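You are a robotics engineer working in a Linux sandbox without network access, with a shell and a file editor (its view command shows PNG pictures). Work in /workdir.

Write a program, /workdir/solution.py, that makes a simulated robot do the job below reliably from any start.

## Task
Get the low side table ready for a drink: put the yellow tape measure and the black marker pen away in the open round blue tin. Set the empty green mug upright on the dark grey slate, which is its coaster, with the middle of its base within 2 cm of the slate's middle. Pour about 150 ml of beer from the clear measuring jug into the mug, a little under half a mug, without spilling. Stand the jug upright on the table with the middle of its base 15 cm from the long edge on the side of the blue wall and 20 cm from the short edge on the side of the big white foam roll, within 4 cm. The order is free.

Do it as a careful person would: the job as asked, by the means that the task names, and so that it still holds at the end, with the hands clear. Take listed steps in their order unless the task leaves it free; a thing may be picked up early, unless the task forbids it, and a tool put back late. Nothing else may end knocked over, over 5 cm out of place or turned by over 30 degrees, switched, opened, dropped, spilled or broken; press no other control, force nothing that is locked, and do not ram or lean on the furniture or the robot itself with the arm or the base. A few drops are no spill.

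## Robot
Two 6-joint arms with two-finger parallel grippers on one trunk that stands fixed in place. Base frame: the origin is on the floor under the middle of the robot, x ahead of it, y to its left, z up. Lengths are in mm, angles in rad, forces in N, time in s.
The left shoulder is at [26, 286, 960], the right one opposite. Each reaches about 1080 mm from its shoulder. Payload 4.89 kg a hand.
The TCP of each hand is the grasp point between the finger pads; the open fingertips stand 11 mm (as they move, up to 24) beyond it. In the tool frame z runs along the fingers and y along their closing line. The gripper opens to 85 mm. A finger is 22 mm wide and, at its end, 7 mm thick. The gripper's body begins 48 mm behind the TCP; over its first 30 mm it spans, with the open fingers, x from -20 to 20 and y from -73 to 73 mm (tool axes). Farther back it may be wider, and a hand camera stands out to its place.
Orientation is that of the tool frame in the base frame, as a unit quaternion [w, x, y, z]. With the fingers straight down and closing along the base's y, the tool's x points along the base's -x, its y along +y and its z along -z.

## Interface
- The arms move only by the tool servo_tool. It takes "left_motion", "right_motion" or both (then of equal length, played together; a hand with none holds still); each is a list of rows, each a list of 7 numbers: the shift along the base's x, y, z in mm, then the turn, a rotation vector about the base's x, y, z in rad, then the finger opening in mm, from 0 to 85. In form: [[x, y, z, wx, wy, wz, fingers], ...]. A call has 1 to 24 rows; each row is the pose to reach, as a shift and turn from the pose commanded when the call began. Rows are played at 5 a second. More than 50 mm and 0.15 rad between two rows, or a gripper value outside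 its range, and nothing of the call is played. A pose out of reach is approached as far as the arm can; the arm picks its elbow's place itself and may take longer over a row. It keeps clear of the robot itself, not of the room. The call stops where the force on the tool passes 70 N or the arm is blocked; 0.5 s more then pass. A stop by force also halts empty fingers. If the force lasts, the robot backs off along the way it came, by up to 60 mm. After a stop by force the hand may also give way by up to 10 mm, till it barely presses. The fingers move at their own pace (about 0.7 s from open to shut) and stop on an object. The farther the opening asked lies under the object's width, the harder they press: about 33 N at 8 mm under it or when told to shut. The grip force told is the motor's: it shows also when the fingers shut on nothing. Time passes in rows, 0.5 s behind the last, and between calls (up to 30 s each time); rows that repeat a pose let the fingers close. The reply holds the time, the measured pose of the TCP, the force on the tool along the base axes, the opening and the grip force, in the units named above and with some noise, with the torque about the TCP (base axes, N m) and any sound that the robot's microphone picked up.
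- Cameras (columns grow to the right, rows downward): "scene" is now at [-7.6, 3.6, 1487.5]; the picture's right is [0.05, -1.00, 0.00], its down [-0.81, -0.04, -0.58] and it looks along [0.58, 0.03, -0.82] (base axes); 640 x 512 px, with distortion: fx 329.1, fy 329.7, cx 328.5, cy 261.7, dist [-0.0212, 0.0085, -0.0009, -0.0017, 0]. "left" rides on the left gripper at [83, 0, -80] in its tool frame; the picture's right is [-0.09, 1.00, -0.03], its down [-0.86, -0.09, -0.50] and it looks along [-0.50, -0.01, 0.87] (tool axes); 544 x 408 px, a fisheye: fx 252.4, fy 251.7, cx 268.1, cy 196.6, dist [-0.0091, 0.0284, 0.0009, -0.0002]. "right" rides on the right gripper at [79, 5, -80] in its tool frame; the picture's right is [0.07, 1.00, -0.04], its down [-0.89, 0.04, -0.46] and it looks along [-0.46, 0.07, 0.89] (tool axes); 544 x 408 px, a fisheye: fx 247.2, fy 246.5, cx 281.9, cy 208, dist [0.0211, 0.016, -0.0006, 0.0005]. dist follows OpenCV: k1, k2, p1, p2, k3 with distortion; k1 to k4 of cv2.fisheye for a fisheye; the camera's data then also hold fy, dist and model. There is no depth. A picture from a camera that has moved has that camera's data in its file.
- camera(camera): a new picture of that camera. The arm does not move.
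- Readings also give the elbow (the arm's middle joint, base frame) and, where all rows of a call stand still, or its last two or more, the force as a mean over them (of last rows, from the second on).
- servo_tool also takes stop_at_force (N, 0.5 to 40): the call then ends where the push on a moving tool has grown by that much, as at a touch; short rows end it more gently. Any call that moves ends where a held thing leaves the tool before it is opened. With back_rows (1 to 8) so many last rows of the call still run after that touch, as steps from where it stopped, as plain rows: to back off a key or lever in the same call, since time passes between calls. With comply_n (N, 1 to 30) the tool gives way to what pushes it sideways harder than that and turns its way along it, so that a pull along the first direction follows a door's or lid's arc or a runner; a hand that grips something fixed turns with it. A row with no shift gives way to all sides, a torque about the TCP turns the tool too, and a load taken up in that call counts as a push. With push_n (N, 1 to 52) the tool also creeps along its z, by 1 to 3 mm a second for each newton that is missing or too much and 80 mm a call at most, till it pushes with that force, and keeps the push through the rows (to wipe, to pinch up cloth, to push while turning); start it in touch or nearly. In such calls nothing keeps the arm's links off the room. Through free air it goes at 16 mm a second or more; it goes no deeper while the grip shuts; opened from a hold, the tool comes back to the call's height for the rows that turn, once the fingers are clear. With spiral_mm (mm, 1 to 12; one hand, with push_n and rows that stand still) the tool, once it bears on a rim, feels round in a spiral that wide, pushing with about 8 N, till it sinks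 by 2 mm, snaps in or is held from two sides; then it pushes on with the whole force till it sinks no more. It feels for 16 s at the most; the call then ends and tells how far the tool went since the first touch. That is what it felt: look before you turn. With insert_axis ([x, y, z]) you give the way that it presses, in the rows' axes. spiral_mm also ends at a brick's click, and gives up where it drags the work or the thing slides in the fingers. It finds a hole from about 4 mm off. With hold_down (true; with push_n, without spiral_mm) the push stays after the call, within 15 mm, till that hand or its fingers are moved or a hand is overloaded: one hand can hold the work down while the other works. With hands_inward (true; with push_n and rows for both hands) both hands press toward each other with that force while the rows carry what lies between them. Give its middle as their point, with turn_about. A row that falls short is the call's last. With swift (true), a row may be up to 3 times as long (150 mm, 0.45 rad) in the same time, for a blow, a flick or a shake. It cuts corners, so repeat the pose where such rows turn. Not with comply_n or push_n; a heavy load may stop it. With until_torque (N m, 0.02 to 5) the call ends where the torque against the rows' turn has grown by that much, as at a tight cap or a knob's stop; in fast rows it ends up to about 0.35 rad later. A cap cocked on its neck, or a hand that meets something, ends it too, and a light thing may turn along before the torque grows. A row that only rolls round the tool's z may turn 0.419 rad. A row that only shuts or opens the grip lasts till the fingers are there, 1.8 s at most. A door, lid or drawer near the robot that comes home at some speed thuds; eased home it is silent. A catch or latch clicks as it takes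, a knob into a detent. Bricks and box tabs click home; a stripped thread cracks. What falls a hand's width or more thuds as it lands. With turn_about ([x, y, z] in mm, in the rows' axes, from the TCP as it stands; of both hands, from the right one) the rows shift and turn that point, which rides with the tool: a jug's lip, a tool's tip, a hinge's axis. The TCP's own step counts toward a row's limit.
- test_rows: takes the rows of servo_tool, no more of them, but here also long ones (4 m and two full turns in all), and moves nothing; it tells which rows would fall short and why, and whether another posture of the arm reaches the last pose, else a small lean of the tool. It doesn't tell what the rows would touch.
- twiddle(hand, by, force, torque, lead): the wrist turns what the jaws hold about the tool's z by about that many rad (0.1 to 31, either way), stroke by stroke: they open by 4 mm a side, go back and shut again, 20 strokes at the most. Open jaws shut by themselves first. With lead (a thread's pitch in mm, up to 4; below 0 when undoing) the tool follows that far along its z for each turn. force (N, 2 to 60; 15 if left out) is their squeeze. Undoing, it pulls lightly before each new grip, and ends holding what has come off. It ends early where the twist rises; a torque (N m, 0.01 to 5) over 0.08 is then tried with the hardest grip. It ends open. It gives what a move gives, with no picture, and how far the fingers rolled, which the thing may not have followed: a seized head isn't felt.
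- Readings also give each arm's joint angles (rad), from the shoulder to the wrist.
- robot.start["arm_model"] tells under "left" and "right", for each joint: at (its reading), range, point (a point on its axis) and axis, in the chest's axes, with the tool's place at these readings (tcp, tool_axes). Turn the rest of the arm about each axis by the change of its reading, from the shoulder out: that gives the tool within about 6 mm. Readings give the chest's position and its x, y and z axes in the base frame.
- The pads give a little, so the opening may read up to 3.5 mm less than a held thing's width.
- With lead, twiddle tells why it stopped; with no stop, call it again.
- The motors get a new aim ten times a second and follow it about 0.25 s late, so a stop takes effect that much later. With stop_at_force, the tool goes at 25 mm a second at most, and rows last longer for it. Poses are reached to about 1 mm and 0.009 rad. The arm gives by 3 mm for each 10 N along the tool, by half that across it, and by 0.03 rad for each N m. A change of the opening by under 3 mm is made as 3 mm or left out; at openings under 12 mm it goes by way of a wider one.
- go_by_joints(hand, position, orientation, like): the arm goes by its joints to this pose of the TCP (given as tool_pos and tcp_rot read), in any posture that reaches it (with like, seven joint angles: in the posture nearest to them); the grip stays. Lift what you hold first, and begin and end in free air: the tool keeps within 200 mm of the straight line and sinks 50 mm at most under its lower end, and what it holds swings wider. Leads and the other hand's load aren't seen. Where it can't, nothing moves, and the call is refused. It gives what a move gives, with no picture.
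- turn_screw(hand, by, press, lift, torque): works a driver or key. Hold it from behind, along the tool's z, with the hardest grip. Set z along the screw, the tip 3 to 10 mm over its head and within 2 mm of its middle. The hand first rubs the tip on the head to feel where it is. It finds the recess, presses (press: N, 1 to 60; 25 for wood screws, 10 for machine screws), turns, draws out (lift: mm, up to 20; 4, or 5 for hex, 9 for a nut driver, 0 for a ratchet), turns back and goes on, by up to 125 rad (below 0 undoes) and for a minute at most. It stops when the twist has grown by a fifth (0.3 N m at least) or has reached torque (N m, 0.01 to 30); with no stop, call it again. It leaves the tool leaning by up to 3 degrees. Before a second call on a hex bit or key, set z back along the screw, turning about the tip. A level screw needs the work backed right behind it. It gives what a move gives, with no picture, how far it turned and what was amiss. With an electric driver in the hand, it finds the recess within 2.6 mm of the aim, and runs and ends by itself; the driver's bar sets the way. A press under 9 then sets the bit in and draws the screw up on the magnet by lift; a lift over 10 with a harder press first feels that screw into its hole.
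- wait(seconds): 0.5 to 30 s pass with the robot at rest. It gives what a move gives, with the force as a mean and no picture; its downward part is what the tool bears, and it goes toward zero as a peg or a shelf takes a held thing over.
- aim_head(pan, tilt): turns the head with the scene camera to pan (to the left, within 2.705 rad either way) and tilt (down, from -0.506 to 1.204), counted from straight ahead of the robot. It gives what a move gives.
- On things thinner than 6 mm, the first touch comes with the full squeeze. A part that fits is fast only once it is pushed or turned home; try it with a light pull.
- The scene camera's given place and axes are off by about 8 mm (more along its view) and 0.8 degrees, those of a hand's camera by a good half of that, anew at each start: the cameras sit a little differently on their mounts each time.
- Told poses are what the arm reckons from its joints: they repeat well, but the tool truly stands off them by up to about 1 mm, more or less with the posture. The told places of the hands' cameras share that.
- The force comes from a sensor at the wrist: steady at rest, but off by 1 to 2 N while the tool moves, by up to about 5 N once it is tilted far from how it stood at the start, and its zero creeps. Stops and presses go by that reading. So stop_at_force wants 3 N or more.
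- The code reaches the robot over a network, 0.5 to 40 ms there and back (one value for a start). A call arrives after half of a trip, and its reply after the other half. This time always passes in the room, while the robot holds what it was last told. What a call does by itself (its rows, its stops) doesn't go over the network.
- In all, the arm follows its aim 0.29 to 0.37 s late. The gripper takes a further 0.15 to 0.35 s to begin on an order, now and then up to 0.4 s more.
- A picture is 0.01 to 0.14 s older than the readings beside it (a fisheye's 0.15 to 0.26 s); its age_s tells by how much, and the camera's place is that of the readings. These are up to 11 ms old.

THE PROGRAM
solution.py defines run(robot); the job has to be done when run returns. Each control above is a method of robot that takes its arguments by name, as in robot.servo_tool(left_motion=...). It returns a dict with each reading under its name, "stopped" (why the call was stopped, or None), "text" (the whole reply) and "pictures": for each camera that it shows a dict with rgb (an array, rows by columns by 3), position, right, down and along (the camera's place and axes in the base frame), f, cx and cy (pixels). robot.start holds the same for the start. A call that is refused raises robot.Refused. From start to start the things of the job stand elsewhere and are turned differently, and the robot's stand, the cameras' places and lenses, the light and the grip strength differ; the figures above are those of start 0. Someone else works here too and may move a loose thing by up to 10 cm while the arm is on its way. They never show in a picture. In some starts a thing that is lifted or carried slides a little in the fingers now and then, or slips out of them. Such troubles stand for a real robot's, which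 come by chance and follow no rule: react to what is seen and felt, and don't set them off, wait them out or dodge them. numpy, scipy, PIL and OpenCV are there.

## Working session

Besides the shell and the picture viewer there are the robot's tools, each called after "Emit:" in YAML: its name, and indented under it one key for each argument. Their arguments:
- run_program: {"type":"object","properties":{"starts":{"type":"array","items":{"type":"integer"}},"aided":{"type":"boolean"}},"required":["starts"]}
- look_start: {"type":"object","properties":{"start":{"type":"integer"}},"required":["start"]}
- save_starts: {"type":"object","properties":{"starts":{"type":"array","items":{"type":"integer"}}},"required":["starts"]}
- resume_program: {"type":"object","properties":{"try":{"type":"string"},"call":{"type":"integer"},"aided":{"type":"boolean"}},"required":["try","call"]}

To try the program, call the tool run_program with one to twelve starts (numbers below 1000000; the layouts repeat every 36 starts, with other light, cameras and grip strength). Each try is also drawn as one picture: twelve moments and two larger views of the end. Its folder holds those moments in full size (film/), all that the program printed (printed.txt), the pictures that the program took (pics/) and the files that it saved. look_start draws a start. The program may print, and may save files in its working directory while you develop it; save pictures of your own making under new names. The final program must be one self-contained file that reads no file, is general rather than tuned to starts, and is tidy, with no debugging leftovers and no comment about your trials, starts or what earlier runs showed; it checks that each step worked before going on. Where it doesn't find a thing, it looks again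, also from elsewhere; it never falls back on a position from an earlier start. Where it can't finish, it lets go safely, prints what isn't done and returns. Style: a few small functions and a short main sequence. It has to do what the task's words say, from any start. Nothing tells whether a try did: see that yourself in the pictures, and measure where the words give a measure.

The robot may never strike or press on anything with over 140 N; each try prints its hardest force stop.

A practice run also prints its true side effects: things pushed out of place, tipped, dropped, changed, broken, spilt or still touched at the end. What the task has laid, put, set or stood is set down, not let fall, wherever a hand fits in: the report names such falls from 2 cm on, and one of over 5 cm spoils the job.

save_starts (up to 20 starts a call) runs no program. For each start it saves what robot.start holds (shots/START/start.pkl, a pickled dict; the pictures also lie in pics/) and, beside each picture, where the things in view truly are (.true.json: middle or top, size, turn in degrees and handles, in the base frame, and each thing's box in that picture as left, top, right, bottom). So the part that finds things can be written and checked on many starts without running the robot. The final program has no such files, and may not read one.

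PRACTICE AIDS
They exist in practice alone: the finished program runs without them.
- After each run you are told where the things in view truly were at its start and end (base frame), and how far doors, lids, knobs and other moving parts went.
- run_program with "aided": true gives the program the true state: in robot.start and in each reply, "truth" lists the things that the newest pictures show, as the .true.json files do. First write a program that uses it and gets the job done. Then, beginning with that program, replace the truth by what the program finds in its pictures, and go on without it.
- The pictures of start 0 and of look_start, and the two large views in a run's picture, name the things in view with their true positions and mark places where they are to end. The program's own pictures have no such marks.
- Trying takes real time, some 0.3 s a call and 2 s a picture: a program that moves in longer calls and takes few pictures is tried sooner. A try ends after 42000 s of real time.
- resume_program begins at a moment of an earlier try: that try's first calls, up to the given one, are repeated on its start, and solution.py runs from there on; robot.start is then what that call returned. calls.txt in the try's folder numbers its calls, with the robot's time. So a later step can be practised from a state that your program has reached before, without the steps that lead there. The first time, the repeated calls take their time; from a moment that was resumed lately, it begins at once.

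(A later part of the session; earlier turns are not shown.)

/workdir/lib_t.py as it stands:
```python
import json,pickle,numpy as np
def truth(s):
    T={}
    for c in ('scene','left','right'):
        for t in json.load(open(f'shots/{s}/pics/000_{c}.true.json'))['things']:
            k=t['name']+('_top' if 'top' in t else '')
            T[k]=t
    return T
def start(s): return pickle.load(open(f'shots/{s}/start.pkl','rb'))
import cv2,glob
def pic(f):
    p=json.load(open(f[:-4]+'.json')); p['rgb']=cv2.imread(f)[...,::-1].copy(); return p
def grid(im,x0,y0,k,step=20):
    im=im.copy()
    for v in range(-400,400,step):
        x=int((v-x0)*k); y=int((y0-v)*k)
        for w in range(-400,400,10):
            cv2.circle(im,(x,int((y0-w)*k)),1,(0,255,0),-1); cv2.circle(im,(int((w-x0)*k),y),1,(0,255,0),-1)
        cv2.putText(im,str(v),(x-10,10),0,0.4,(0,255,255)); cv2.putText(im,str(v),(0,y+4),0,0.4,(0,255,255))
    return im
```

```bash
cd /workdir && cat parts/arm* parts/shapes*
```

```text
# ---------------------------------------------------------------- arms

WRIST, WRIST_REACH = shift(z=-242), 926


class Chain:
    """The joints of one arm."""

    def __init__(self, start, hand):
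        model, axes, chest = start["arm_model"][hand], np.array(start["chest axes"]), start["chest position"]
        self.used = np.ptp(model["range"], axis=1) > 0
        self.zero, self.range = np.array(model["at"])[self.used], np.array(model["range"])[self.used]
        self.points = np.array(model["point"])[self.used] @ axes + chest
        self.axes = np.array(model["axis"])[self.used] @ axes
        self.tool = shift(*np.array(model["tcp"]) @ axes + chest)
        self.tool[:3, :3] = (np.array(model["tool_axes"]) @ axes).T

    def forward(self, angles):
        pose, points, axes = np.eye(4), [], []
        for point, axis, angle in zip(self.points, self.axes, angles - self.zero):
            points.append(apply(pose, point))
            axes.append(pose[:3, :3] @ axis)
            pose = pose @ shift(*point) @ turn(*axis * angle) @ shift(*-point)
        return pose @ self.tool, np.array(points), np.array(axes)

    def solve(self, goal, angles):
        """Joint angles near the given ones that reach goal and the joints' places, or None."""
        for _ in range(12):
            tool, points, axes = self.forward(angles)
            error = np.r_[(spot(goal) - spot(tool)) / 300, rotvec(goal @ inv(tool))]
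            if norm(error) < 0.004:
                return angles, points
            jacobian = np.r_[np.cross(axes, spot(tool) - points).T / 300, axes.T]
            angles = angles + jacobian.T @ np.linalg.solve(jacobian @ jacobian.T + 1e-3 * np.eye(6), error)
        return None


class Arm:
    """One arm with its gripper and its camera."""

    def __init__(self, robot, hand):
        self.robot, self.hand, self.side = robot, hand, 1 if hand == "left" else -1
        self.chain = Chain(robot.start, hand)
        self.base, self.rest = shift(*self.chain.points[0]), hold([320, 400 * self.side, 960], -0.5 * self.side)
        self.opening, self.mount = 85, np.eye(4)
        self.table = self.load = self.grip = None
        self.read(robot.start)

    def read(self, reply):
        self.pose = shift(*reply[self.hand + "_tool_pos"])
        self.pose[:3, :3] = Rotation.from_quat(np.roll(reply[self.hand + "_tcp_rot"], -1)).as_matrix()
        self.width = reply[self.hand + "_gripper_width"]
        self.angles = np.array(reply[self.hand + "_joint angles"])[self.chain.used]
        return reply

    def spans(self, poses):
        return all(norm(spot(pose @ WRIST) - spot(self.base)) < WRIST_REACH for pose in poses)

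    def allows(self, angles, joints, spare):
        """Whether a posture keeps from the joints' limits and the furniture around the table, with 0 to 1 to spare."""
        to_limits = np.minimum(angles - self.chain.range[:, 0], self.chain.range[:, 1] - angles)
        if to_limits.min() < 0.02 + 0.05 * spare or to_limits[2] < 0.28 * spare or abs(np.sin(angles[4])) < 0.2 + 0.15 * spare:
            return False
        if self.table is None:
            return True
        x, y, z = apply(inv(self.table), joints[3:]).T
        return np.min([np.max([520 + y, z - 525, -365 - x], 0), np.maximum(480 - y, -200 - x), 325 - x]) > 35 * spare

    def follow(self, poses, angles, spare):
        for pose in poses:
            solved = self.chain.solve(pose, angles)
            if solved is None or not self.allows(*solved, spare if pose is poses[-1] else 0.6 * spare):
                return None
            angles = solved[0]
        return angles

    def route(self, stops, grip=np.eye(4), pace=3.0, after=None, spare=1.0):
        """Tool poses that lead what is held at grip through the stops, and the last joint angles, or None."""
        poses, angles = ([after[0][-1]], after[1]) if after else ([self.pose], self.angles)
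        if not self.spans(stop @ grip for stop in stops):
            return None
        for stop in stops:
            for long_way in (False, True):
                leg = [pose @ grip for pose in line(poses[-1] @ inv(grip), stop, pace, long_way)]
                reached = self.follow(leg, angles, spare)
                if reached is not None:
                    break
            else:
                return None
            poses, angles = poses + leg, reached
        return poses[1:], angles

    def play(self, poses, **options):
        """Plays tool poses; returns why they were stopped, which is trouble unless an option asks for it."""
        stopped = None
        while len(poses) and not stopped:
            rows = [[*spot(pose) - spot(self.pose), *rotvec(pose @ inv(self.pose)), self.opening] for pose in poses[:24]]
            motion = {self.hand + "_motion": np.array(rows).tolist()}
            poses, stopped = poses[24:], self.read(self.robot.servo_tool(**motion, **options))["stopped"]
        if self.load and self.width < self.load.shape.width / 4:
            lost, self.load = self.load, None
            raise Trouble("the %s has left the fingers" % lost.name)
        if stopped and not options:
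            raise Trouble(stopped)
        return stopped

    def move(self, *stops, pace=1.0, **options):
        route = self.route(stops, pace=pace, spare=0.3)
        if route is None:
            raise Trouble("the %s arm cannot get there" % self.hand)
        return self.play(route[0], **options)

    def overhead(self, pose):
        """Stops that take the empty hand over everything on the table to a pose."""
        return [pose] if self.table is None else [raised(self.pose, self.table, 215), raised(pose, self.table, 215), pose]

    def travel(self, pose):
        self.opening = 85
        self.move(*self.overhead(pose))
        return self

    def fingers(self, opening):
        self.opening = opening
        self.play([self.pose] * 4)

    def shoot(self, settle=True):
        if settle:
            self.read(self.robot.wait(seconds=0.5))
        return self.robot.camera(camera=self.hand)["pictures"][self.hand], self.pose, self.width

    def look(self, settle=True):
        return View(*self.shoot(settle), self.mount)


# ---------------------------------------------------------------- the things

def wood(r, g, b):
    return np.minimum(2.5 * np.log(r / g), 3 - g / 50)


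def dark(r, g, b):
    return 2 - np.log(r) / 2.7


def grey(r, g, b):
    return np.minimum(1.2 - 2.5 * np.log(np.maximum(r, b) / g), 3 - g / 50)


def yellow(r, g, b):
    return np.minimum(3 * np.log(np.minimum(r, g) / b) - 1.3, 3 - 10 * np.abs(np.log(r / g) - 0.15))


def green(r, g, b):
    return 5 * np.log(g / np.maximum(r, b)) - 0.5


def blue(r, g, b):
    return 3 * np.log(b / np.maximum(r, g)) - 0.6


def middle_grips(height):
    return [hold([0, 0, height + 6 * abs(lean)], yaw, lean) for lean in (0, -0.3, 0.3, -0.5, -0.7) for yaw in (0, np.pi)]


def rim_grips(radius, height, slope, places, ways=(90, -90), leans=(0, -0.25, 0.25, -0.5, 0.5)):
    return [turn(z=rad(place)) @ shift(radius, 0, height) @ turn(y=slope) @ hold([0, 0, 0], rad(way), lean)
            for lean in leans for place in places for way in ways]


def bore(height):
    """The jug's inner radius."""
    return 47.3 + 0.075 * height


# A cue is a height, an outline, the colour along it (or EDGE) and a weight. A match has to score at least `least`,
# and turns beyond `swing` repeat the shape. `width` is what the fingers hold, `opening` how far they open for it.
Shape = namedtuple("Shape", "cues least swing walls grips width opening", defaults=((), 0, 0))
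EDGE = None
TABLE_TOP, SLATE_TOP, TIN_FLOOR = (562, 730), (170, 120, 9), 3.5
JUG_RIM = -circle(59.3 + 12.5 * np.exp(-(np.angle(circle(1)) / 0.3) ** 2))
JUG_LIP = shift(-71, 0, 145)
# The rows of the jug's red scale: height, and first and last degree from the handle.
JUG_SCALE = (120.5, -111, -65), (107, -111, -100), (93.5, -111, -75), (79, -111, -100), (64, -111, -75), (32, -89, -75)

SLATE = Shape([(9, box(170, 120), EDGE, 1), (9, box(150, 100), grey, 0.5)],
              0.7, np.pi / 2, walls((box(170, 120), 0, 0)))
TIN = Shape([(85, circle(97), EDGE, 1), (45, circle(92), blue, 0.3), (45, circle(30), blue, -0.3)],
            0.45, 0, walls((circle(97), 0, 85)))
PEN = Shape([(8, box(120, 16), EDGE, 1), (8, box(110, 8), grey, 0.6), (8, box(134, 26), grey, -0.4),
             (8, box(110, 8), dark, 0.6), (8, box(140, 34), dark, -0.6)],
            0.8, np.pi / 2, walls((box(120, 16), 0, 16)), middle_grips(25.5), 15, 40)
TAPE = Shape([(55, box(78, 38), EDGE, 0.5), (10, box(50, 30), yellow, 0.4), (38, box(70, 32), yellow, 0.4),
              (64, box(44, 30), yellow, 0.4)],
             0.8, np.pi / 2, walls((box(80, 38), 0, 74)), middle_grips(67), 38, 53)
TAPE_FLAT = Shape([(30, box(78, 74), EDGE, 0.5), (8, box(58, 54), yellow, 0.6), (30, box(58, 54), yellow, 0.6)],
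                  0.8, np.pi / 2, walls((box(80, 74), 0, 38)), middle_grips(22), 74, 85)
MUG = Shape([(95, circle(37.5), EDGE, 1), (35, circle(32), green, 0.3), (76, box(18, 6) + 54, green, 0.4),
             (76, box(18, 50) + 56, green, -0.4), (76, box(34, 13) + 57, EDGE, 0.4)],
            0.7, np.pi, walls((circle(39), 0, 95), (box(38, 12) + 58, 15, 85)),
            rim_grips(37, 84, 0, (180, 135, -135, 90, -90, 45, -45)), 5, 34)
JUG = Shape([(145, JUG_RIM, EDGE, 1), (138, box(34, 21) + 78, EDGE, 0.2), (1, circle(49), EDGE, 0.3)],
            0.5, np.pi, walls((circle(52), 0, 56), (circle(57), 60, 120), (JUG_RIM, 125, 145), (box(40, 20) + 82, 30, 140)),
            rim_grips(57.5, 131, 0.075, (-32, 32, -65, 65, -100, 100, -130, 130)), 4, 36)
POURING_GRIPS = rim_grips(57.5, 131, 0.075, [-32], [90], [0])


class Thing:
    """A thing of the job, with one shape for each face that it may rest on."""

    def __init__(self, name, *shapes):
        self.name, self.shapes, self.shape, self.pose = name, shapes, shapes[0], None


class Room:
    """The arms, and all that they have found out."""

    def __init__(self, robot):
        self.arms = self.left, self.right = Arm(robot, "left"), Arm(robot, "right")
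        self.things = self.slate, self.tin, self.mug, self.jug, self.pen, self.tape = (
            Thing("slate", SLATE), Thing("tin", TIN), Thing("mug", MUG), Thing("jug", JUG),
            Thing("marker pen", PEN), Thing("tape measure", TAPE, TAPE_FLAT))
        self.table = self.clutter = self.beer_to_keep = None
        self.surveys, self.blocked = 0, []
```

```bash
cd /workdir && cat parts/look* parts/handle*
```

```text
# ---------------------------------------------------------------- looking

def make_way(room, working=None):
    for arm in room.arms:
        if arm is not working and apart(arm.pose, arm.rest) > 10:
            arm.travel(arm.rest)


def find_table(views):
    cues = [(0, box(*TABLE_TOP), EDGE, 1)]
    score, table = best(search(views, cues, shift(750, 0, height), 300, 0.3, 6) for height in range(360, 540, 20))
    for step in (3, 1.5):
        score, table = refine(views, cues, table, [shift(z=step)], step, 0.01 * step)
    if score < 0.3:
        raise Trouble("the table is not to be seen")
    return table


def find_clutter(views, room):
    """Points on the other things: where no view shows bare wood."""
    y, x = (np.argwhere(plan_view(views, room.table @ shift(z=30), 44, 8, wood)[..., 0] < 0.08).T - 44) * 8
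    feet = np.c_[x, y, 0 * x][(np.abs(x) < TABLE_TOP[0] / 2 - 30) & (np.abs(y) < TABLE_TOP[1] / 2 - 30)]
    feet = apply(room.table, feet)
    for thing in room.things:
        if thing.pose is not None:
            feet = feet[norm(feet - spot(thing.pose), axis=1) > norm(thing.shape.walls[:, :2], axis=1).max() + 25]
    return np.concatenate([feet + [0, 0, z] for z in range(0, 90, 12)])


def grounded(room, thing, pose):
    """The pose at the height of what bears the thing there."""
    height = 0
    if thing.shape.grips and room.tin.pose is not None and apart(pose, room.tin.pose) < 90:
        height = TIN_FLOOR
    elif thing.shape.grips and room.slate.pose is not None and (np.abs(spot(inv(room.slate.pose) @ pose)) < np.divide(SLATE_TOP, 2))[:2].all():
        height = SLATE_TOP[2]
    return stand([*spot(pose)[:2], spot(room.table)[2] + height], heading(pose))


def locate(views, room, thing, around, span):
    """Sets the thing's pose to the best match within span, or to None."""
    matches = []
    for shape in thing.shapes:
        _, pose = search(views, shape.cues, around, span, shape.swing, 3)
        matches.append((*search(views, shape.cues, grounded(room, thing, pose), 8, shape.swing, 1), shape))
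    score, pose, thing.shape = best(matches)
    thing.pose = pose if score > thing.shape.least else None
    return score


def survey(room):
    """Both hands look over the table from several sides, each time from other places."""
    views, aside = [], shift(*np.array([-40, -90, 30]) * np.sin(2 * room.surveys))
    room.surveys += 1
    for arm in room.arms:
        make_way(room, arm)
        shots, side = [], arm.side
        for pose in (hold([520, 200 * side, 880], -0.3 * side), hold([620, 180 * side, 760], 1.1 * side, -0.5),
                     hold([780, 100 * side, 850]), hold([700, -40 * side, 780], -1.2 * side, -0.1)):
            if arm.route(arm.overhead(aside @ pose)):
                shots.append(arm.travel(aside @ pose).shoot())
        arm.mount = calibrate([View(*shot) for shot in shots])
        views += [View(*shot, arm.mount) for shot in shots]
    room.table = room.left.table = room.right.table = find_table(views)
    for thing in room.things:
        locate(views, room, thing, room.table, 370)
    room.clutter = find_clutter(views, room)


def lookouts(room, thing, distance):
    """An arm, and three poses side by side from which it sees a thing from above."""
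    arms = sorted(room.arms, key=lambda arm: apart(arm.base, thing.pose) + 0.4 * apart(arm.pose, thing.pose))
    top = spot(thing.pose) + [0, 0, max(thing.shape.walls[:, 2].max(), 30)]
    for lean, arm, yaw in product((0, 0.25, 0.5, 0.7), arms, (0, 0.5, -0.5, 1.1, -1.1)):
        stops = [hold(top, yaw, lean) @ shift(0.16 * distance - 70, y * arm.side, -distance) for y in (120, 0, -120)]
        if arm.route(arm.overhead(stops[0]) + stops):
            return arm, stops
    raise Trouble("no hand can look at the %s" % thing.name)


def close_views(room, thing, distance=220):
    arm, stops = lookouts(room, thing, distance)
    make_way(room, arm)
    return [arm.travel(stop).look() for stop in stops]


def inspect(room, *things):
    """Finds things from close by; one that is not near its last place is sought all over the table."""
    for thing in things:
        for seek in (thing.pose is None, True):
            if seek:
                survey(room)
            if thing.pose is not None:
                locate(close_views(room, thing), room, thing, thing.pose, 130)
            if thing.pose is not None:
                break
    for thing in things:
        if thing.pose is None:
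            raise Trouble("the %s is not to be seen" % thing.name)


def confirm(view, thing):
    """Makes sure that a thing's outline, or else the whole thing, still matches best where it was found."""
    for cues in (thing.shape.cues[:1], thing.shape.cues):
        here, _ = search([view], cues, thing.pose, 4, min(thing.shape.swing, 0.1), 2)
        anywhere, _ = search([view], cues, thing.pose, 120, thing.shape.swing, 2)
        if here > max(0.86 * anywhere, 0.22):
            return
    raise Trouble("the %s has been moved" % thing.name)


# ---------------------------------------------------------------- handling

def obstacles(room, moved):
    others = [apply(thing.pose, thing.shape.walls) for thing in room.things if thing is not moved and thing.pose is not None]
    return KDTree(np.concatenate(others + [room.clutter]))


def is_clear(tree, poses, points, gap):
    return all(np.isinf(tree.query(apply(pose, points), distance_upper_bound=gap)[0]).all() for pose in poses)


def plan_carry(room, arm, thing, grip, held, goals, beyond, gap, spare=1.0):
    """The first goal that suits a thing held at the end of a route, and the lowest clear way to it, or None."""
    tree, start, middle = obstacles(room, thing), held[0][-1] @ inv(grip), free_places(room)[0]
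    points = np.r_[apply(inv(grip), thing.shape.walls), hand_points(thing.shape.width + 12)]
    for goal in goals:
        ends = [goal @ pose @ grip for pose in (np.eye(4), *beyond)]
        if not (arm.spans(ends) and is_clear(tree, ends, points, gap * spare) and arm.route(ends, after=held, spare=spare)):
            continue
        for height, corner in product((32, 115, 175), (None, start, goal, middle)):
            first, last = raised(start, room.table, height), raised(goal, room.table, height)
            turning = [] if corner is None else [shift(*spot(raised(corner, room.table, height)) - spot(end)) @ end for end in (first, last)]
            lift = arm.route([first], grip, 0.4, held, spare)
            way = lift and arm.route(turning + [last], grip, 0.6, lift, spare)
            if way and is_clear(tree, way[0], points, 16 * spare) and arm.route(ends, after=way, spare=spare):
                return goal, lift[0], way[0]
    return None


def plan_grip(room, thing, goals, arms, grips, beyond=()):
    """The arm and the grip with the most room that can take a thing to one of the goals, or None."""
    tree, hand = obstacles(room, thing), hand_points(thing.shape.opening)
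    for gap, arm, grip in product(GAPS + (0,), arms, grips):
        held = is_clear(tree, [thing.pose @ grip], hand, gap) and arm.route(arm.overhead(thing.pose @ grip))
        if held and plan_carry(room, arm, thing, grip, held, goals, beyond, max(gap, GAPS[-1])):
            return arm, grip
    return None


def pick(room, thing, arm, grip):
    pose = thing.pose @ grip
    make_way(room, arm)
    confirm(arm.travel(raised(shift(z=70) @ pose, room.table, 130)).look(), thing)
    arm.fingers(thing.shape.opening)
    arm.move(pose, pace=0.4, stop_at_force=6)
    if norm(spot(arm.pose) - spot(pose)) > 7:
        raise Trouble("the fingers met something over the %s" % thing.name)
    confirm(arm.look(), thing)
    arm.fingers(0)
    if not thing.shape.width / 3 < arm.width < thing.shape.width + 8:
        arm.fingers(thing.shape.opening)
        raise Trouble("the fingers missed the %s" % thing.name)
    arm.load, arm.grip = thing, inv(thing.pose) @ arm.pose


def check_hold(arm):
    """Makes sure that a thing held by its wall has not slipped down to the fingertips."""
    view, rim = arm.look(), arm.load.shape.cues[:1]
    held, slipped = (max(search([view], rim, arm.pose @ shift(z=depth) @ inv(arm.grip), 8, 0, 2)[0] for depth in depths)
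                     for depths in (range(-4, 16, 2), range(20, 40, 2)))
    if slipped > 1.25 * held:
        raise Trouble("the %s has slipped in the fingers" % arm.load.name)


def carry(room, arm, goals, beyond=(), check=True):
    for gap in GAPS:
        plan = plan_carry(room, arm, arm.load, arm.grip, ([arm.pose], arm.angles), goals, beyond, gap, 0.85)
        if plan:
            goal, lift, way = plan
            arm.play(lift)
            if check and arm.load in (room.mug, room.jug):
                check_hold(arm)
            arm.play(way)
            return goal
    raise Trouble("there is no way to carry the %s" % arm.load.name)


def set_down(room, arm, goal):
    thing = arm.load
    borne = arm.move(shift(z=-12) @ goal @ arm.grip, pace=0.3, stop_at_force=4)
    if not borne or spot(arm.pose @ inv(arm.grip))[2] > spot(goal)[2] + 38:
        room.blocked.append(goal)
        raise Trouble("the %s did not come down at its place" % thing.name)
    thing.pose, arm.load = grounded(room, thing, goal), None
    arm.fingers(min(thing.shape.width + 14, 85))
    arm.move(shift(z=45) @ arm.pose, pace=0.4)
    arm.move(raised(arm.pose, room.table, 215))


def transfer(room, thing, goals, support=None):
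    """Picks a thing up and sets it down at the first of the goals that suits; returns False if no hand can."""
    arms = sorted(room.arms, key=lambda arm: max(apart(arm.base, thing.pose), apart(arm.base, goals[0])))
    plan = plan_grip(room, thing, goals, arms, thing.shape.grips)
    if plan is None:
        return False
    arm, grip = plan
    pick(room, thing, arm, grip)
    goal = carry(room, arm, goals)
    if support:
        confirm(arm.look(), support)
    set_down(room, arm, goal)
    return True


def move_nearer(room, thing):
    if not transfer(room, thing, [place for place in free_places(room) if apart(place, thing.pose) > 40]):
        raise Trouble("no hand can take the %s" % thing.name)


def turns(place, yaw, most=6):
    """Upright poses at a place, turned more and more from yaw."""
    return [stand(spot(place), yaw + i * np.pi / 6) for i in sorted(range(-most, most + 1), key=abs)]


def free_places(room):
    """Poses on the table that are easy to reach."""
    places = [room.table @ shift(x, y) for y in (-200, -120, -270, 0, 120) for x in (-60, -150, 30)]
    return [pose for place in places for pose in turns(place, -0.8)]


def let_go(room):
    """Sets down whatever is still held, and lifts the hands."""
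    for arm in room.arms:
        if arm.load:
            places = [place for place in [arm.load.pose] + free_places(room) if all(apart(place, other) > 40 for other in room.blocked)]
            set_down(room, arm, carry(room, arm, places, check=False))
        if room.table is not None:
            arm.move(raised(arm.pose, room.table, 215), pace=0.5)
```

```bash
cd /workdir && cat parts/pour* parts/job*
```

```text
# ---------------------------------------------------------------- pouring

def tipped(tilt):
    """The jug's pose at a tilt in degrees, seen from the mug's base with x toward the jug."""
    tilts = 0, 20, 35, 50, 60
    lip = np.interp(tilt, tilts, (70, 36, 18, 15, 15)), 0, 95 + np.interp(tilt, tilts, (74, 57, 38, 27, 24))
    return shift(*lip) @ turn(y=-rad(tilt)) @ inv(JUG_LIP)


def tilt_that_keeps(volume):
    """The tilt in degrees at which so many ml stay in the jug."""
    heights = np.arange(3.5, 145)
    radii = bore(heights)

    def kept(tilt):
        shore = np.clip(((145 - heights) * np.cos(rad(tilt)) + STREAM_DEPTH) / np.sin(rad(tilt)) - 71, -radii, radii) / radii
        return (radii ** 2 * (np.arccos(-shore) + shore * np.sqrt(1 - shore ** 2))).sum() / 1000

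    return brentq(lambda tilt: kept(tilt) - max(volume, 5), 1, 110)


def jug_wall(heights, angles, outside=0):
    """Points on the jug's wall, a row for each height."""
    angle, height = np.meshgrid(angles, heights)
    radius = bore(height) + outside
    return np.dstack([radius * np.cos(angle), radius * np.sin(angle), height])


def beer_level(view, jug):
    """The height of the beer's dull greenish edge on the far wall of the standing jug."""
    heights, camera = np.arange(8, 120, 0.25), spot(inv(jug) @ view.pose)
    rgb, free = view.sample(apply(jug, jug_wall(heights, np.arctan2(-camera[1], -camera[0]) + np.linspace(-0.9, 0.9, 60))))
    rise = np.gradient(cv2.GaussianBlur(np.log(rgb + 4) @ [3, -2, 0], (0, 0), 2), heights, axis=0)
    edge = (np.tanh(10 * rise) * free).mean(1)
    if edge.max() < 0.25:
        raise Trouble("the beer's level is not to be seen")
    return heights[edge.argmax()]


def beer_in_jug(room):
    """The ml in the standing jug, read from two opposite sides."""
    inspect(room, room.jug)
    views = close_views(room, room.jug, 85)
    _, jug = refine(views, JUG.cues[:1], room.jug.pose, [shift(z=0.7)], 0.7, 0)
    levels = [beer_level(view, jug) for view in views[::2]]
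    if np.ptp(levels) > 12:
        raise Trouble("the readings of the beer's level differ")
    level = np.mean(levels)
    return np.pi * bore(level / 2) ** 2 * (level - 3) / 1000


def jug_matcher(view):
    """A function that scores poses of the held jug by how its rim, its foot and its red scale fit a picture."""
    redness, lines = np.log(view.rgb + 4) @ [1, -1, 0], edges(view.rgb)
    red = np.clip(12 * (redness - cv2.GaussianBlur(redness, (0, 0), 4)), 0, 1)
    maps = np.float32(np.dstack([lines.real, lines.imag, red]) * view.free[..., None])
    rim = np.c_[JUG_RIM.real, JUG_RIM.imag, np.full(len(JUG_RIM), 145)]
    foot = jug_wall([1], rad(np.arange(-150, -25, 6)), 1.6)[0]
    scale = np.concatenate([jug_wall([z], rad(np.arange(first, last, 2.5)), 2)[0] for z, first, last in JUG_SCALE])

    def scores(jugs, blur):
        total, blurred = 0, cv2.GaussianBlur(maps, (0, 0), blur)
        for points, weight in ((rim, 1), (foot, 0.3), (scale, 0.6)):
            pixels = np.float32(view.pixels(points @ jugs[:, :3, :3].swapaxes(1, 2) + jugs[:, None, :3, 3]))
            real, imaginary, marks = cv2.split(cv2.remap(blurred, pixels, None, cv2.INTER_LINEAR))
            along = 2 * np.angle(np.gradient(pixels @ [1, 1j], axis=1))
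            total = total + weight * (marks if points is scale else real * np.cos(along) + imaginary * np.sin(along)).mean(1)
        return total

    return scores


def follow_slide(arm):
    """Sees how the jug sits in the fingers: first among all slides between the pads, then more and more finely."""
    scores, grip = jug_matcher(arm.look(settle=False)), arm.grip
    stages = [(3, (range(-8, 9, 2), [0], range(-34, 5, 2), [0], np.linspace(-9, 9, 13), [0]))]
    stages += [(1 + step, np.outer([1, 1, 1, 0.1, 0.6, 0.8], [0, -step, step])) for step in (1, 1, 1, 0.5, 0.5, 0.25)]
    for blur, slides in stages:
        grips = np.array([grip @ shift(*slide[:3]) @ turn(*rad(slide[3:])) for slide in product(*slides)])
        score, grip = best(zip(scores(arm.pose @ inv(grips), blur), grips))
    if score < 0.7:
        raise Trouble("the jug is not to be seen in the fingers")
    arm.grip = grip
    if spot(grip)[2] > 148 or abs(grip[2, 0]) > 0.2:
        raise Trouble("the jug has slid too far in the fingers")


def pouring_places(room):
    """Poses of the upright jug beside the mug, its spout toward it."""
    return [stand(spot(room.mug.pose), heading(room.table) + rad(side)) @ tipped(0) for side in (-15, 0, -25, -75, -60, -35, -90, 15)]


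def tip(arm, mug, first, last):
    """Tips the jug steadily from the first tilt to the last, making up for slides, and quickly back against dribbling."""
    def play(tilts):
        arm.play([mug @ tipped(tilt) @ arm.grip for tilt in tilts])

    try:
        for tilts in (first * ease(15), np.arange(last - 3, first, -0.8)[::-1], last - np.array([2, 1, 0, 0, 0])):
            follow_slide(arm)
            play(tilts)
    finally:
        reached = np.degrees(norm(rotvec(inv(mug) @ arm.pose @ inv(arm.grip))))
        play(reached * (1 - np.sin(np.linspace(0, np.pi / 2, int(reached / 4.5) + 4)[1:])))
    follow_slide(arm)


def fetch_jug(room, last):
    """Brings the jug to the mug; returns the mug's pose with x toward the jug."""
    tipping = [inv(tipped(0)) @ tipped(tilt) for tilt in np.linspace(20, last + 8, 5)]
    for retry in (False, True):
        if retry:
            move_nearer(room, room.jug)
            inspect(room, room.jug)
        plan = plan_grip(room, room.jug, pouring_places(room), [room.right], POURING_GRIPS, tipping)
        if plan:
            pick(room, room.jug, *plan)
            return carry(room, room.right, pouring_places(room), tipping) @ inv(tipped(0))
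    raise Trouble("the jug cannot be taken to the mug")


# ---------------------------------------------------------------- the job

def jug_places(room):
    place = room.table @ shift(TABLE_TOP[0] / 2 - JUG_PLACE[0], JUG_PLACE[1] - TABLE_TOP[1] / 2)
    return [pose for nearer in (0, -10) for pose in turns(place @ shift(nearer, nearer / 2), heading(room.jug.pose))]


def bring(room, thing, support, goals, within):
    """Moves a thing until it is seen close enough to the middle of its support, or else to the first goal."""
    for _ in range(3):
        inspect(room, *filter(None, (support, thing)))
        if apart(thing.pose, support.pose if support else goals()[0]) < within:
            return
        if not transfer(room, thing, goals(), support):
            move_nearer(room, thing)
    raise Trouble("the %s does not stay at its place" % thing.name)


def put_in_tin(room, thing, offsets):
    """Lays a thing beside the tin's middle: flat if a hand reaches that far, else one end first."""
    end = thing.shape.walls[:, 0].max()
    ways = [shift(x, 0, end * abs(slant)) @ turn(y=slant) for slant in (0, 0.28, -0.28) for x in (0, 22, -22)]

    def goals():
        return [pose @ shift(0, y, TIN_FLOOR) @ way for way in ways
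                for pose in turns(room.tin.pose, heading(thing.pose)) for y in offsets]

    bring(room, thing, room.tin, goals, 80)


def put_pen_away(room):
    put_in_tin(room, room.pen, (16, -16))


def put_tape_away(room):
    put_in_tin(room, room.tape, (30, -30, 22, -22))


def set_mug_on_slate(room):
    bring(room, room.mug, room.slate, lambda: turns(room.slate.pose @ shift(z=SLATE_TOP[2]), heading(room.table) + np.pi, 3), 11)


def pour_beer(room):
    """Pours, stands the jug down to read how much has gone, and tops up if that is too little."""
    set_mug_on_slate(room)
    arm, farther = room.right, 0
    for top_up in range(4):
        beer = beer_in_jug(room)
        if room.beer_to_keep is None:
            room.beer_to_keep = beer - SERVING
        if beer < room.beer_to_keep + 18:
            return
        first, last = tilt_that_keeps(beer), tilt_that_keeps(room.beer_to_keep)
        if top_up:
            farther += np.clip(last - first - 1.2, 0.5 * (top_up - 1), 2)
        mug = fetch_jug(room, last)
        confirm(arm.look(), room.mug)
        tip(arm, mug, first + farther - 8, last + farther)
        set_down(room, arm, carry(room, arm, jug_places(room) + free_places(room)))
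    raise Trouble("too little beer has come out")


def stand_jug_aside(room):
    bring(room, room.jug, None, lambda: jug_places(room), 22)


def attempt(room, step):
    """Tries a step a few times, letting go safely after each mishap; returns whether it is done."""
    for _ in range(6):
        try:
            let_go(room)
            step(room)
            return True
        except (Trouble, room.left.robot.Refused) as trouble:
            print("%s: %s" % (step.__name__, trouble))
    return False


def run(robot):
    room = Room(robot)
    steps = [set_mug_on_slate, put_pen_away, put_tape_away, pour_beer, stand_jug_aside]
    rechecks = [put_pen_away, put_tape_away, set_mug_on_slate, make_way]
    done = {step.__name__: attempt(room, step) for step in steps + rechecks}
    for name in done:
        print("done:" if done[name] else "NOT DONE:", name.replace("_", " "))
```

```bash
cd /workdir && cat runs/017_start137/printed.txt | cut -c1-220; echo ------; cat runs/017_start12/printed.txt | cut -c1-220 | head -40; ls runs/017_start137 runs/017_start137/film; ls runs | tail -30
```

```text
131.5 PICK mug right lean 0 w 6.4; 151.5 SET [-0.4  0.5  0.3] w 6.4
248.1 PICK marker pen left lean 0 w 14.8; 262.7 SET [ 0.4  0.5 -0.3] w 14.8
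330.2 PICK tape measure left lean 0 w 37.9;    stop 332.5 stopped in row 7 (left hand): the held thing left the tool; the commanded pose is now the measured one
put_tape_away: the tape measure has left the fingers
373.1 PICK tape measure left lean 0 w 37.9;    stop 375.9 stopped in row 10 (left hand): the held thing left the tool; the commanded pose is now the measured one
put_tape_away: the tape measure has left the fingers
415.7 PICK tape measure left lean 0 w 37.9;    stop 418.4 stopped in row 10 (left hand): the held thing left the tool; the commanded pose is now the measured one
put_tape_away: the tape measure has left the fingers
458.0 PICK tape measure left lean 0 w 37.9;    stop 464.8 stopped in row 16 (left hand): the force on the tool passed its limit at 70 N (the readings are from after the stop); the commanded pose is now the measured one
put_tape_away: stopped in row 16 (left hand): the force on the tool passed its limit at 70 N (the readings are from after the stop); the commanded pose is now the measured one
put_tape_away: the tape measure has left the fingers
489.6 locate 130 tape measure 0.21 None 
539.3 locate 370 tape measure 0.16 None 
put_tape_away: the tape measure is not to be seen
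level 48.25 level 51.5 ml 356 dz -0.7
633.0 PICK jug right lean 4 w 4.1; 646.3 TIP 52.8 67.9 side -15
646.3 slide [-1.9 -0.5 -2.6] [-0.4 -0.1  0.6] tilt 0.2 0
650.4 slide [ 0.8  0.1 -0. ] [0.1 0.3 0.6] tilt 52.3 52
654.5 slide [-0.   1.7  1.8] [ 0.3  0.2 -2. ] tilt 65.1 65
660.7 slide [-0.7 -1.2 -1.4] [-1.7  0.6  1.9] tilt 1.7 2
677.1 SET [ 0.2 -0.   2. ] w 3.2
level 31.0 level 32.0 ml 210 dz 0.0
818.6 locate 370 tape measure 0.17 None 
885.9 locate 370 jug 0.47 None 
885.9 locate 370 tape measure 0.16 None 
put_tape_away: the tape measure is not to be seen
972.0 locate 370 tape measure 0.18 None 
1037.4 locate 370 tape measure 0.17 None 
put_tape_away: the tape measure is not to be seen
1115.7 locate 370 tape measure 0.17 None 
1187.8 locate 370 tape measure 0.17 None 
put_tape_away: the tape measure is not to be seen
1267.5 locate 370 jug 0.45 None 
1267.5 locate 370 tape measure 0.16 None 
1340.7 locate 370 tape measure 0.17 None 
put_tape_away: the tape measure is not to be seen
1429.2 locate 370 tape measure 0.17 None 
1492.8 locate 370 tape measure 0.16 None 
put_tape_away: the tape measure is not to be seen
1579.8 locate 370 tape measure 0.17 None 
1653.0 locate 370 tape measure 0.15 None 
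put_tape_away: the tape measure is not to be seen
done: set mug on slate
done: put pen away
NOT DONE: put tape away
done: pour beer
done: stand jug aside
done: make way
------
127.5 PICK mug right lean 0 w 6.4; 155.6 SET [ 0.  -0.6  7.5] w 5.2
250.2 PICK marker pen left lean 0 w 14.8; 268.3 SET [ 0.4 -0.2  0.7] w 14.8
335.8 PICK tape measure left lean 0 w 38.0;    stop 346.4 stopped in row 6 (left hand): the held thing left the tool; the commanded pose is now the measured one
put_tape_away: stopped in row 6 (left hand): the held thing left the tool; the commanded pose is now the measured one
put_tape_away: the tape measure has left the fingers
372.9 locate 130 tape measure 0.35 None 
422.3 locate 370 marker pen 0.70 None 
422.3 locate 370 tape measure 1.20 [832.2 119.  440.5] [ -8.8   5.7  -0.5 -63.6]
458.6 locate 130 tape measure 1.11 [836.  116.2 440.5] [-11.1   1.7  -0.5 -93.5]
level 49.25 level 48.25 ml 347 dz 0.7
533.6 PICK jug right lean 4 w 4.0; 545.4 TIP 53.2 68.4 side -75
545.4 slide [-0.2  2.8 -0.6] [-0.5  0.2 -1.8] tilt 0.6 0
549.4 slide [2.  0.7 2.5] [-0.8  0.6 -0.9] tilt 52.4 52
553.5 slide [-1.3 -0.   0.1] [0.  0.  0.2] tilt 65.6 65
559.7 slide [-0.2 -1.6 -0.9] [-0.9  0.2  2.1] tilt 1.1 1
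571.9 SET [ 0.1  0.6 -0.4] w 4.0
level 30.25 level 29.5 ml 198 dz 0.0
686.1 locate 370 marker pen 0.66 None 
686.1 locate 370 tape measure 1.18 [832.2 119.8 439. ] [ -8.    5.9  -2.  -73.7]
761.2 locate 370 marker pen 0.68 None 
761.2 locate 370 tape measure 1.20 [832.4 120.3 440.5] [ -7.5   5.7  -0.5 -71.1]
put_pen_away: the marker pen is not to be seen
848.0 locate 370 marker pen 0.72 None 
848.0 locate 370 tape measure 1.20 [831.3 119.4 442. ] [ -8.5   6.8   1.  -63.6]
919.0 locate 370 marker pen 0.64 None 
919.0 locate 370 tape measure 1.19 [831.6 120.1 442. ] [ -7.8   6.5   1.  -71.1]
put_pen_away: the marker pen is not to be seen
1007.8 locate 370 marker pen 0.65 None 
1007.8 locate 370 tape measure 1.19 [830.9 118.9 442. ] [ -9.1   7.1   1.  -71.1]
1080.7 locate 370 marker pen 0.73 None 
1080.7 locate 370 tape measure 1.20 [830.3 119.1 442. ] [ -8.9   7.6   1.  -63.6]
put_pen_away: the marker pen is not to be seen
1168.2 locate 370 marker pen 0.67 None 
1168.2 locate 370 tape measure 1.20 [831.4 119.5 442. ] [ -8.3   6.7   1.  -71.1]
1241.5 locate 370 marker pen 0.66 None 
1241.5 locate 370 tape measure 1.18 [830.9 118.9 440.5] [ -9.1   7.1  -0.5 -73.7]
put_pen_away: the marker pen is not to be seen
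1331.4 locate 370 marker pen 0.73 None 
1331.4 locate 370 tape measure 1.20 [831.5 118.9 440.5] [ -9.    6.5  -0.5 -63.6]
1405.9 locate 370 marker pen 0.68 None 
runs/017_start137:
calls.txt
film
film.png
pics
printed.txt
rec.pkl
solution.py

runs/017_start137/film:
00_0s.png
01_48s.png
02_113s.png
03_184s.png
04_263s.png
05_406s.png
06_561s.png
07_813s.png
08_960s.png
09_1208s.png
10_1452s.png
11_1707s.png
011_start2
011_start33
011_start8
012_start12
012_start2
013_start2
014_start12
014_start18
014_start22
014_start33
014_start34
014_start8
015_start3
015_start33
015_start4
015_start8
016_start12
016_start137
016_start18
016_start22
016_start34
016_start69
017_start12
017_start137
017_start200
017_start301
017_start34
017_start402
017_start503
017_start604
```

```bash
cd /workdir && cut -c1-260 runs/017_start137/calls.txt | sed -n 75,190p
```

```text
75 166.0 s wait
76 166.0 s camera
77 167.9 s servo_tool
78 168.9 s wait
79 169.0 s camera
80 173.1 s servo_tool
81 174.1 s wait
82 174.1 s camera
83 176.0 s servo_tool
84 177.0 s wait
85 177.1 s camera
86 179.2 s servo_tool
87 180.2 s wait
88 180.2 s camera
89 184.1 s servo_tool
90 185.0 s servo_tool
91 190.5 s servo_tool
92 191.6 s servo_tool
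93 196.7 s servo_tool
94 197.7 s wait
95 197.7 s camera
96 199.8 s servo_tool
97 200.8 s wait
98 200.8 s camera
99 202.9 s servo_tool
100 203.9 s wait
101 203.9 s camera
102 209.5 s servo_tool
103 210.4 s servo_tool
104 214.7 s servo_tool
105 215.7 s wait
106 215.7 s camera
107 218.0 s servo_tool
108 219.0 s wait
109 219.0 s camera
110 221.1 s servo_tool
111 222.1 s wait
112 222.2 s camera
113 230.0 s servo_tool
114 235.5 s servo_tool
115 236.6 s servo_tool
116 237.6 s wait
117 237.7 s camera
118 239.9 s servo_tool
119 244.8 s servo_tool
120 245.9 s wait
121 245.9 s camera
122 248.1 s servo_tool
123 250.9 s servo_tool
124 256.0 s servo_tool
125 257.1 s wait
126 257.1 s camera
127 262.7 s servo_tool
128 264.6 s servo_tool
129 266.1 s servo_tool
130 267.8 s servo_tool
131 272.9 s servo_tool
132 273.9 s wait
133 273.9 s camera
134 276.0 s servo_tool
135 277.0 s wait
136 277.0 s camera
137 278.9 s servo_tool
138 279.9 s wait
139 279.9 s camera
140 282.9 s servo_tool
141 283.9 s wait
142 284.0 s camera
143 286.0 s servo_tool
144 287.0 s wait
145 287.1 s camera
146 288.9 s servo_tool
147 290.0 s wait
148 290.0 s camera
149 292.4 s servo_tool
150 293.3 s servo_tool
151 296.2 s servo_tool
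152 297.2 s wait
153 297.2 s camera
154 299.1 s servo_tool
155 300.1 s wait
156 300.1 s camera
157 302.2 s servo_tool
158 303.2 s wait
159 303.2 s camera
160 306.8 s servo_tool
161 307.8 s wait
162 307.9 s camera
163 309.8 s servo_tool
164 310.8 s wait
165 310.8 s camera
166 312.7 s servo_tool
167 313.7 s wait
168 313.7 s camera
169 320.1 s servo_tool
170 321.2 s wait
171 321.2 s camera
172 323.1 s servo_tool
173 326.7 s servo_tool
174 327.7 s wait
175 327.7 s camera
176 330.2 s servo_tool
177 332.5 s servo_tool
178 334.2 s servo_tool
179 335.0 s servo_tool
180 339.1 s servo_tool
181 340.2 s wait
182 340.2 s camera
183 342.1 s servo_tool
184 343.1 s wait
185 343.1 s camera
186 345.2 s servo_tool
187 346.2 s wait
188 346.2 s camera
189 349.6 s servo_tool
190 350.6 s wait
```

View /workdir/runs/017_start137/film.png

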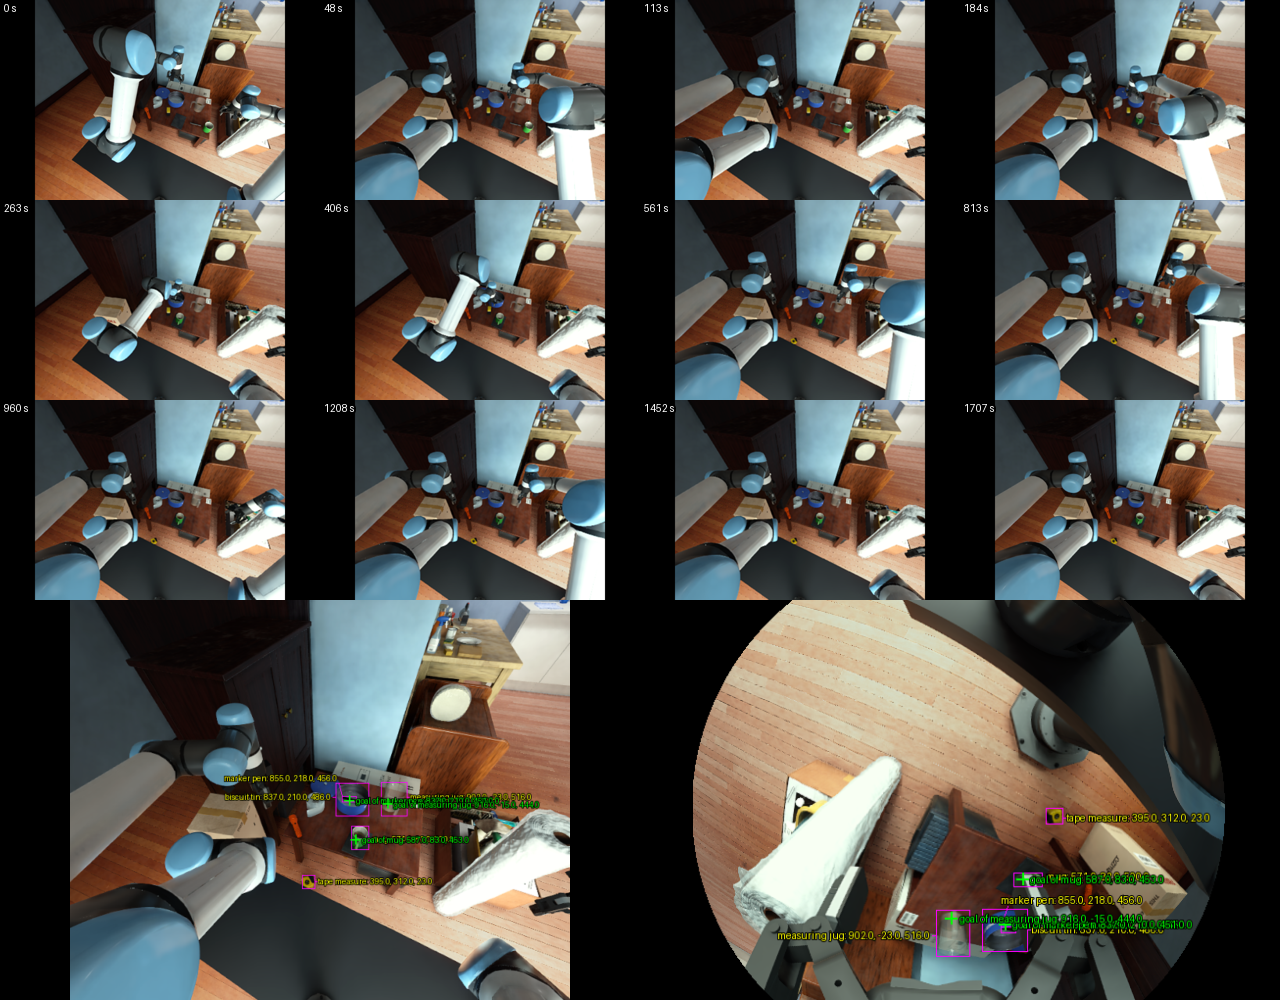

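```bash
cd /workdir && cat rec.py mk.py mkall.sh; ls runs/017_start137/pics | sed -n 100,200p | tr '\n' ' '
```

```text
from lib_t import *; from mont import mont
import time,sys
exec(''.join(open(f'parts/{f}.py').read() for f in 'geo view find arm shapes look handle pour job'.split()))
np.set_printoptions(precision=1,suppress=True)
def recs(d): return pickle.load(open(glob.glob(f'runs/{d}')[0]+'/rec.pkl','rb'))[0]
def gam(im): return (255*(np.clip(im,0,255)/255.)**0.6).astype(np.uint8)[...,::-1].copy()
def rect(v,F,c=125,step=1):
    y,x=(np.indices((2*c+1,)*2)-c)*step; rgb,fr=v.sample(apply(F,np.dstack([x,y,0*x]))); return gam(rgb*(.3+.7*fr[...,None]))
def mag(f): return np.uint8(np.clip(np.hypot(f[...,0],f[...,1])*300,0,255))
SH={'slate':SLATE,'tin':TIN,'mug':MUG,'jug':JUG,'marker pen':PEN,'tape measure':TAPE}
def draw(v,cues,P,im=None,col=(0,255,0),k=1):
    if im is None: im=cv2.resize(gam(v.rgb),None,fx=k,fy=k,interpolation=cv2.INTER_CUBIC)
    for z,o,c,w in cues:
        if c is None:
            for p in v.pixels(apply(P,np.c_[o.real,o.imag,z+0*o.real]))[::2]: cv2.circle(im,tuple(np.int32((p+.5)*k).tolist()),1,col,-1)
    return im
# planner test: truth instead of pictures
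import sys,time,numpy as np
from mock import Mock
from lib_t import *
M={}; exec(''.join(open(f'parts/{f}.py').read() for f in 'geo view find arm shapes look handle pour job'.split()),M); globals().update({k:v for k,v in M.items() if k[0]!='_'})
def tp(T,n,z):
    t=T.get(n) or T[n+'_top']; return stand([*t.get('centre',t.get('top'))[:2],z],rad(t['yaw']+90*(n=='marker pen')))@shift(x={'mug':-19,'measuring jug':-16.5}.get(n,0))
def where():
    import traceback; e=sys.exc_info()[2]
    return ' @'+'>'.join('%s:%d'%(f.name,f.lineno) for f in traceback.extract_tb(e)[-3:-1])+str(last) if e else ''
last=''
for n in map(int,sys.argv[1:]):
    T=truth(n); z=T['low side table_top']['top'][2]; log=[]
    def survey(room):
        for a in room.arms: a.move(a.rest)
        room.table=room.left.table=room.right.table=tp(T,'low side table_top',z)@shift(-2,5)
        for t,k in zip(room.things,('slate','biscuit tin','mug','measuring jug','marker pen','tape measure')): t.pose=tp(T,k,z)
        room.clutter=apply(tp(T,'plastic strip coil',z),walls((circle(58),0,84)))
    def inspect(room,*things):
        if room.table is None: survey(room)
        for t in things: M['close_views'](room,t)
    beer=[380]
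    def tip_(arm,mug,a,b): beer[0]-=150; log.append('h%d'%round(np.degrees(heading(inv(arm.table)@mug)))); tip(arm,mug,a,b)
    def pick_(room,t,arm,g): log.append('%s:%s%d'%(t.name[:3],arm.hand[0],round(np.degrees(np.arccos(-g[2,2]))))); pick(room,t,arm,g)
    M.update(inspect=inspect,confirm=lambda *a:0,check_hold=lambda *a:0,follow_slide=lambda *a:0,beer_in_jug=lambda r:(inspect(r,r.jug),close_views(r,r.jug,85),beer[0])[2],tip=tip_,pick=pick_,print=lambda *a: a[0]=='done:' or log.append('\n   '+' '.join(a)+where()))
    M['Arm'].look=lambda s:0
    class Mk(Mock):
        def servo_tool(s,**k):
            r=Mock.servo_tool(s,**k); w={'mug':5,'jug':4,'mar':15,'tap':38}[([l for l in log if l[3:4]==':']or['mug'])[-1][:3]]
            r['left_gripper_width']=r['right_gripper_width']=w; s.rows+=len([v for kk,v in k.items() if 'motion' in kk][0]); r['stopped']='touch' if k.get('stop_at_force')==4 else None; return r
    m=Mk(n,M); m.rows=0; t=time.time(); M['run'](m); print(n,'%.0fs cpu, sim %.0fs'%(time.time()-t,m.rows/5+m.calls/2),*log,flush=True)
(python3 mk.py $(seq 0 17) > a.txt 2>&1 & python3 mk.py $(seq 18 35) > b.txt 2>&1; wait); cat a.txt b.txt | cut -c1-220 | awk '/^[0-9]/{n=0} n++<2'
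207_left.png 214_left.json 214_left.png 217_left.json 217_left.png 221_left.json 221_left.png 224_left.json 224_left.png 227_left.json 227_left.png 230_left.json 230_left.png 234_left.json 234_left.png 238_left.json 238_left.png 245_left.json 245_left.png 249_left.json 249_left.png 252_left.json 252_left.png 255_left.json 255_left.png 258_left.json 258_left.png 261_left.json 261_left.png 265_left.json 265_left.png 269_left.json 269_left.png 276_left.json 276_left.png 280_left.json 280_left.png 283_left.json 283_left.png 286_left.json 286_left.png 289_left.json 289_left.png 292_left.json 292_left.png 295_left.json 295_left.png 300_left.json 300_left.png 309_left.json 309_left.png 313_left.json 313_left.png 316_left.json 316_left.png 319_left.json 319_left.png 322_left.json 322_left.png 325_left.json 325_left.png 328_left.json 328_left.png 332_left.json 332_left.png 335_left.json 335_left.png 338_left.json 338_left.png 342_right.json 342_right.png 346_right.json 346_right.png 349_right.json 349_right.png 352_right.json 352_right.png 358_right.json 358_right.png 361_right.json 361_right.png 364_right.json 364_right.png 367_right.json 367_right.png 370_right.json 370_right.png 373_right.json 373_right.png 377_right.json 377_right.png 380_right.json 380_right.png 383_right.json 383_right.png 386_right.json 386_right.png 389_right.json 389_right.png 392_right.json 392_right.png 
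```

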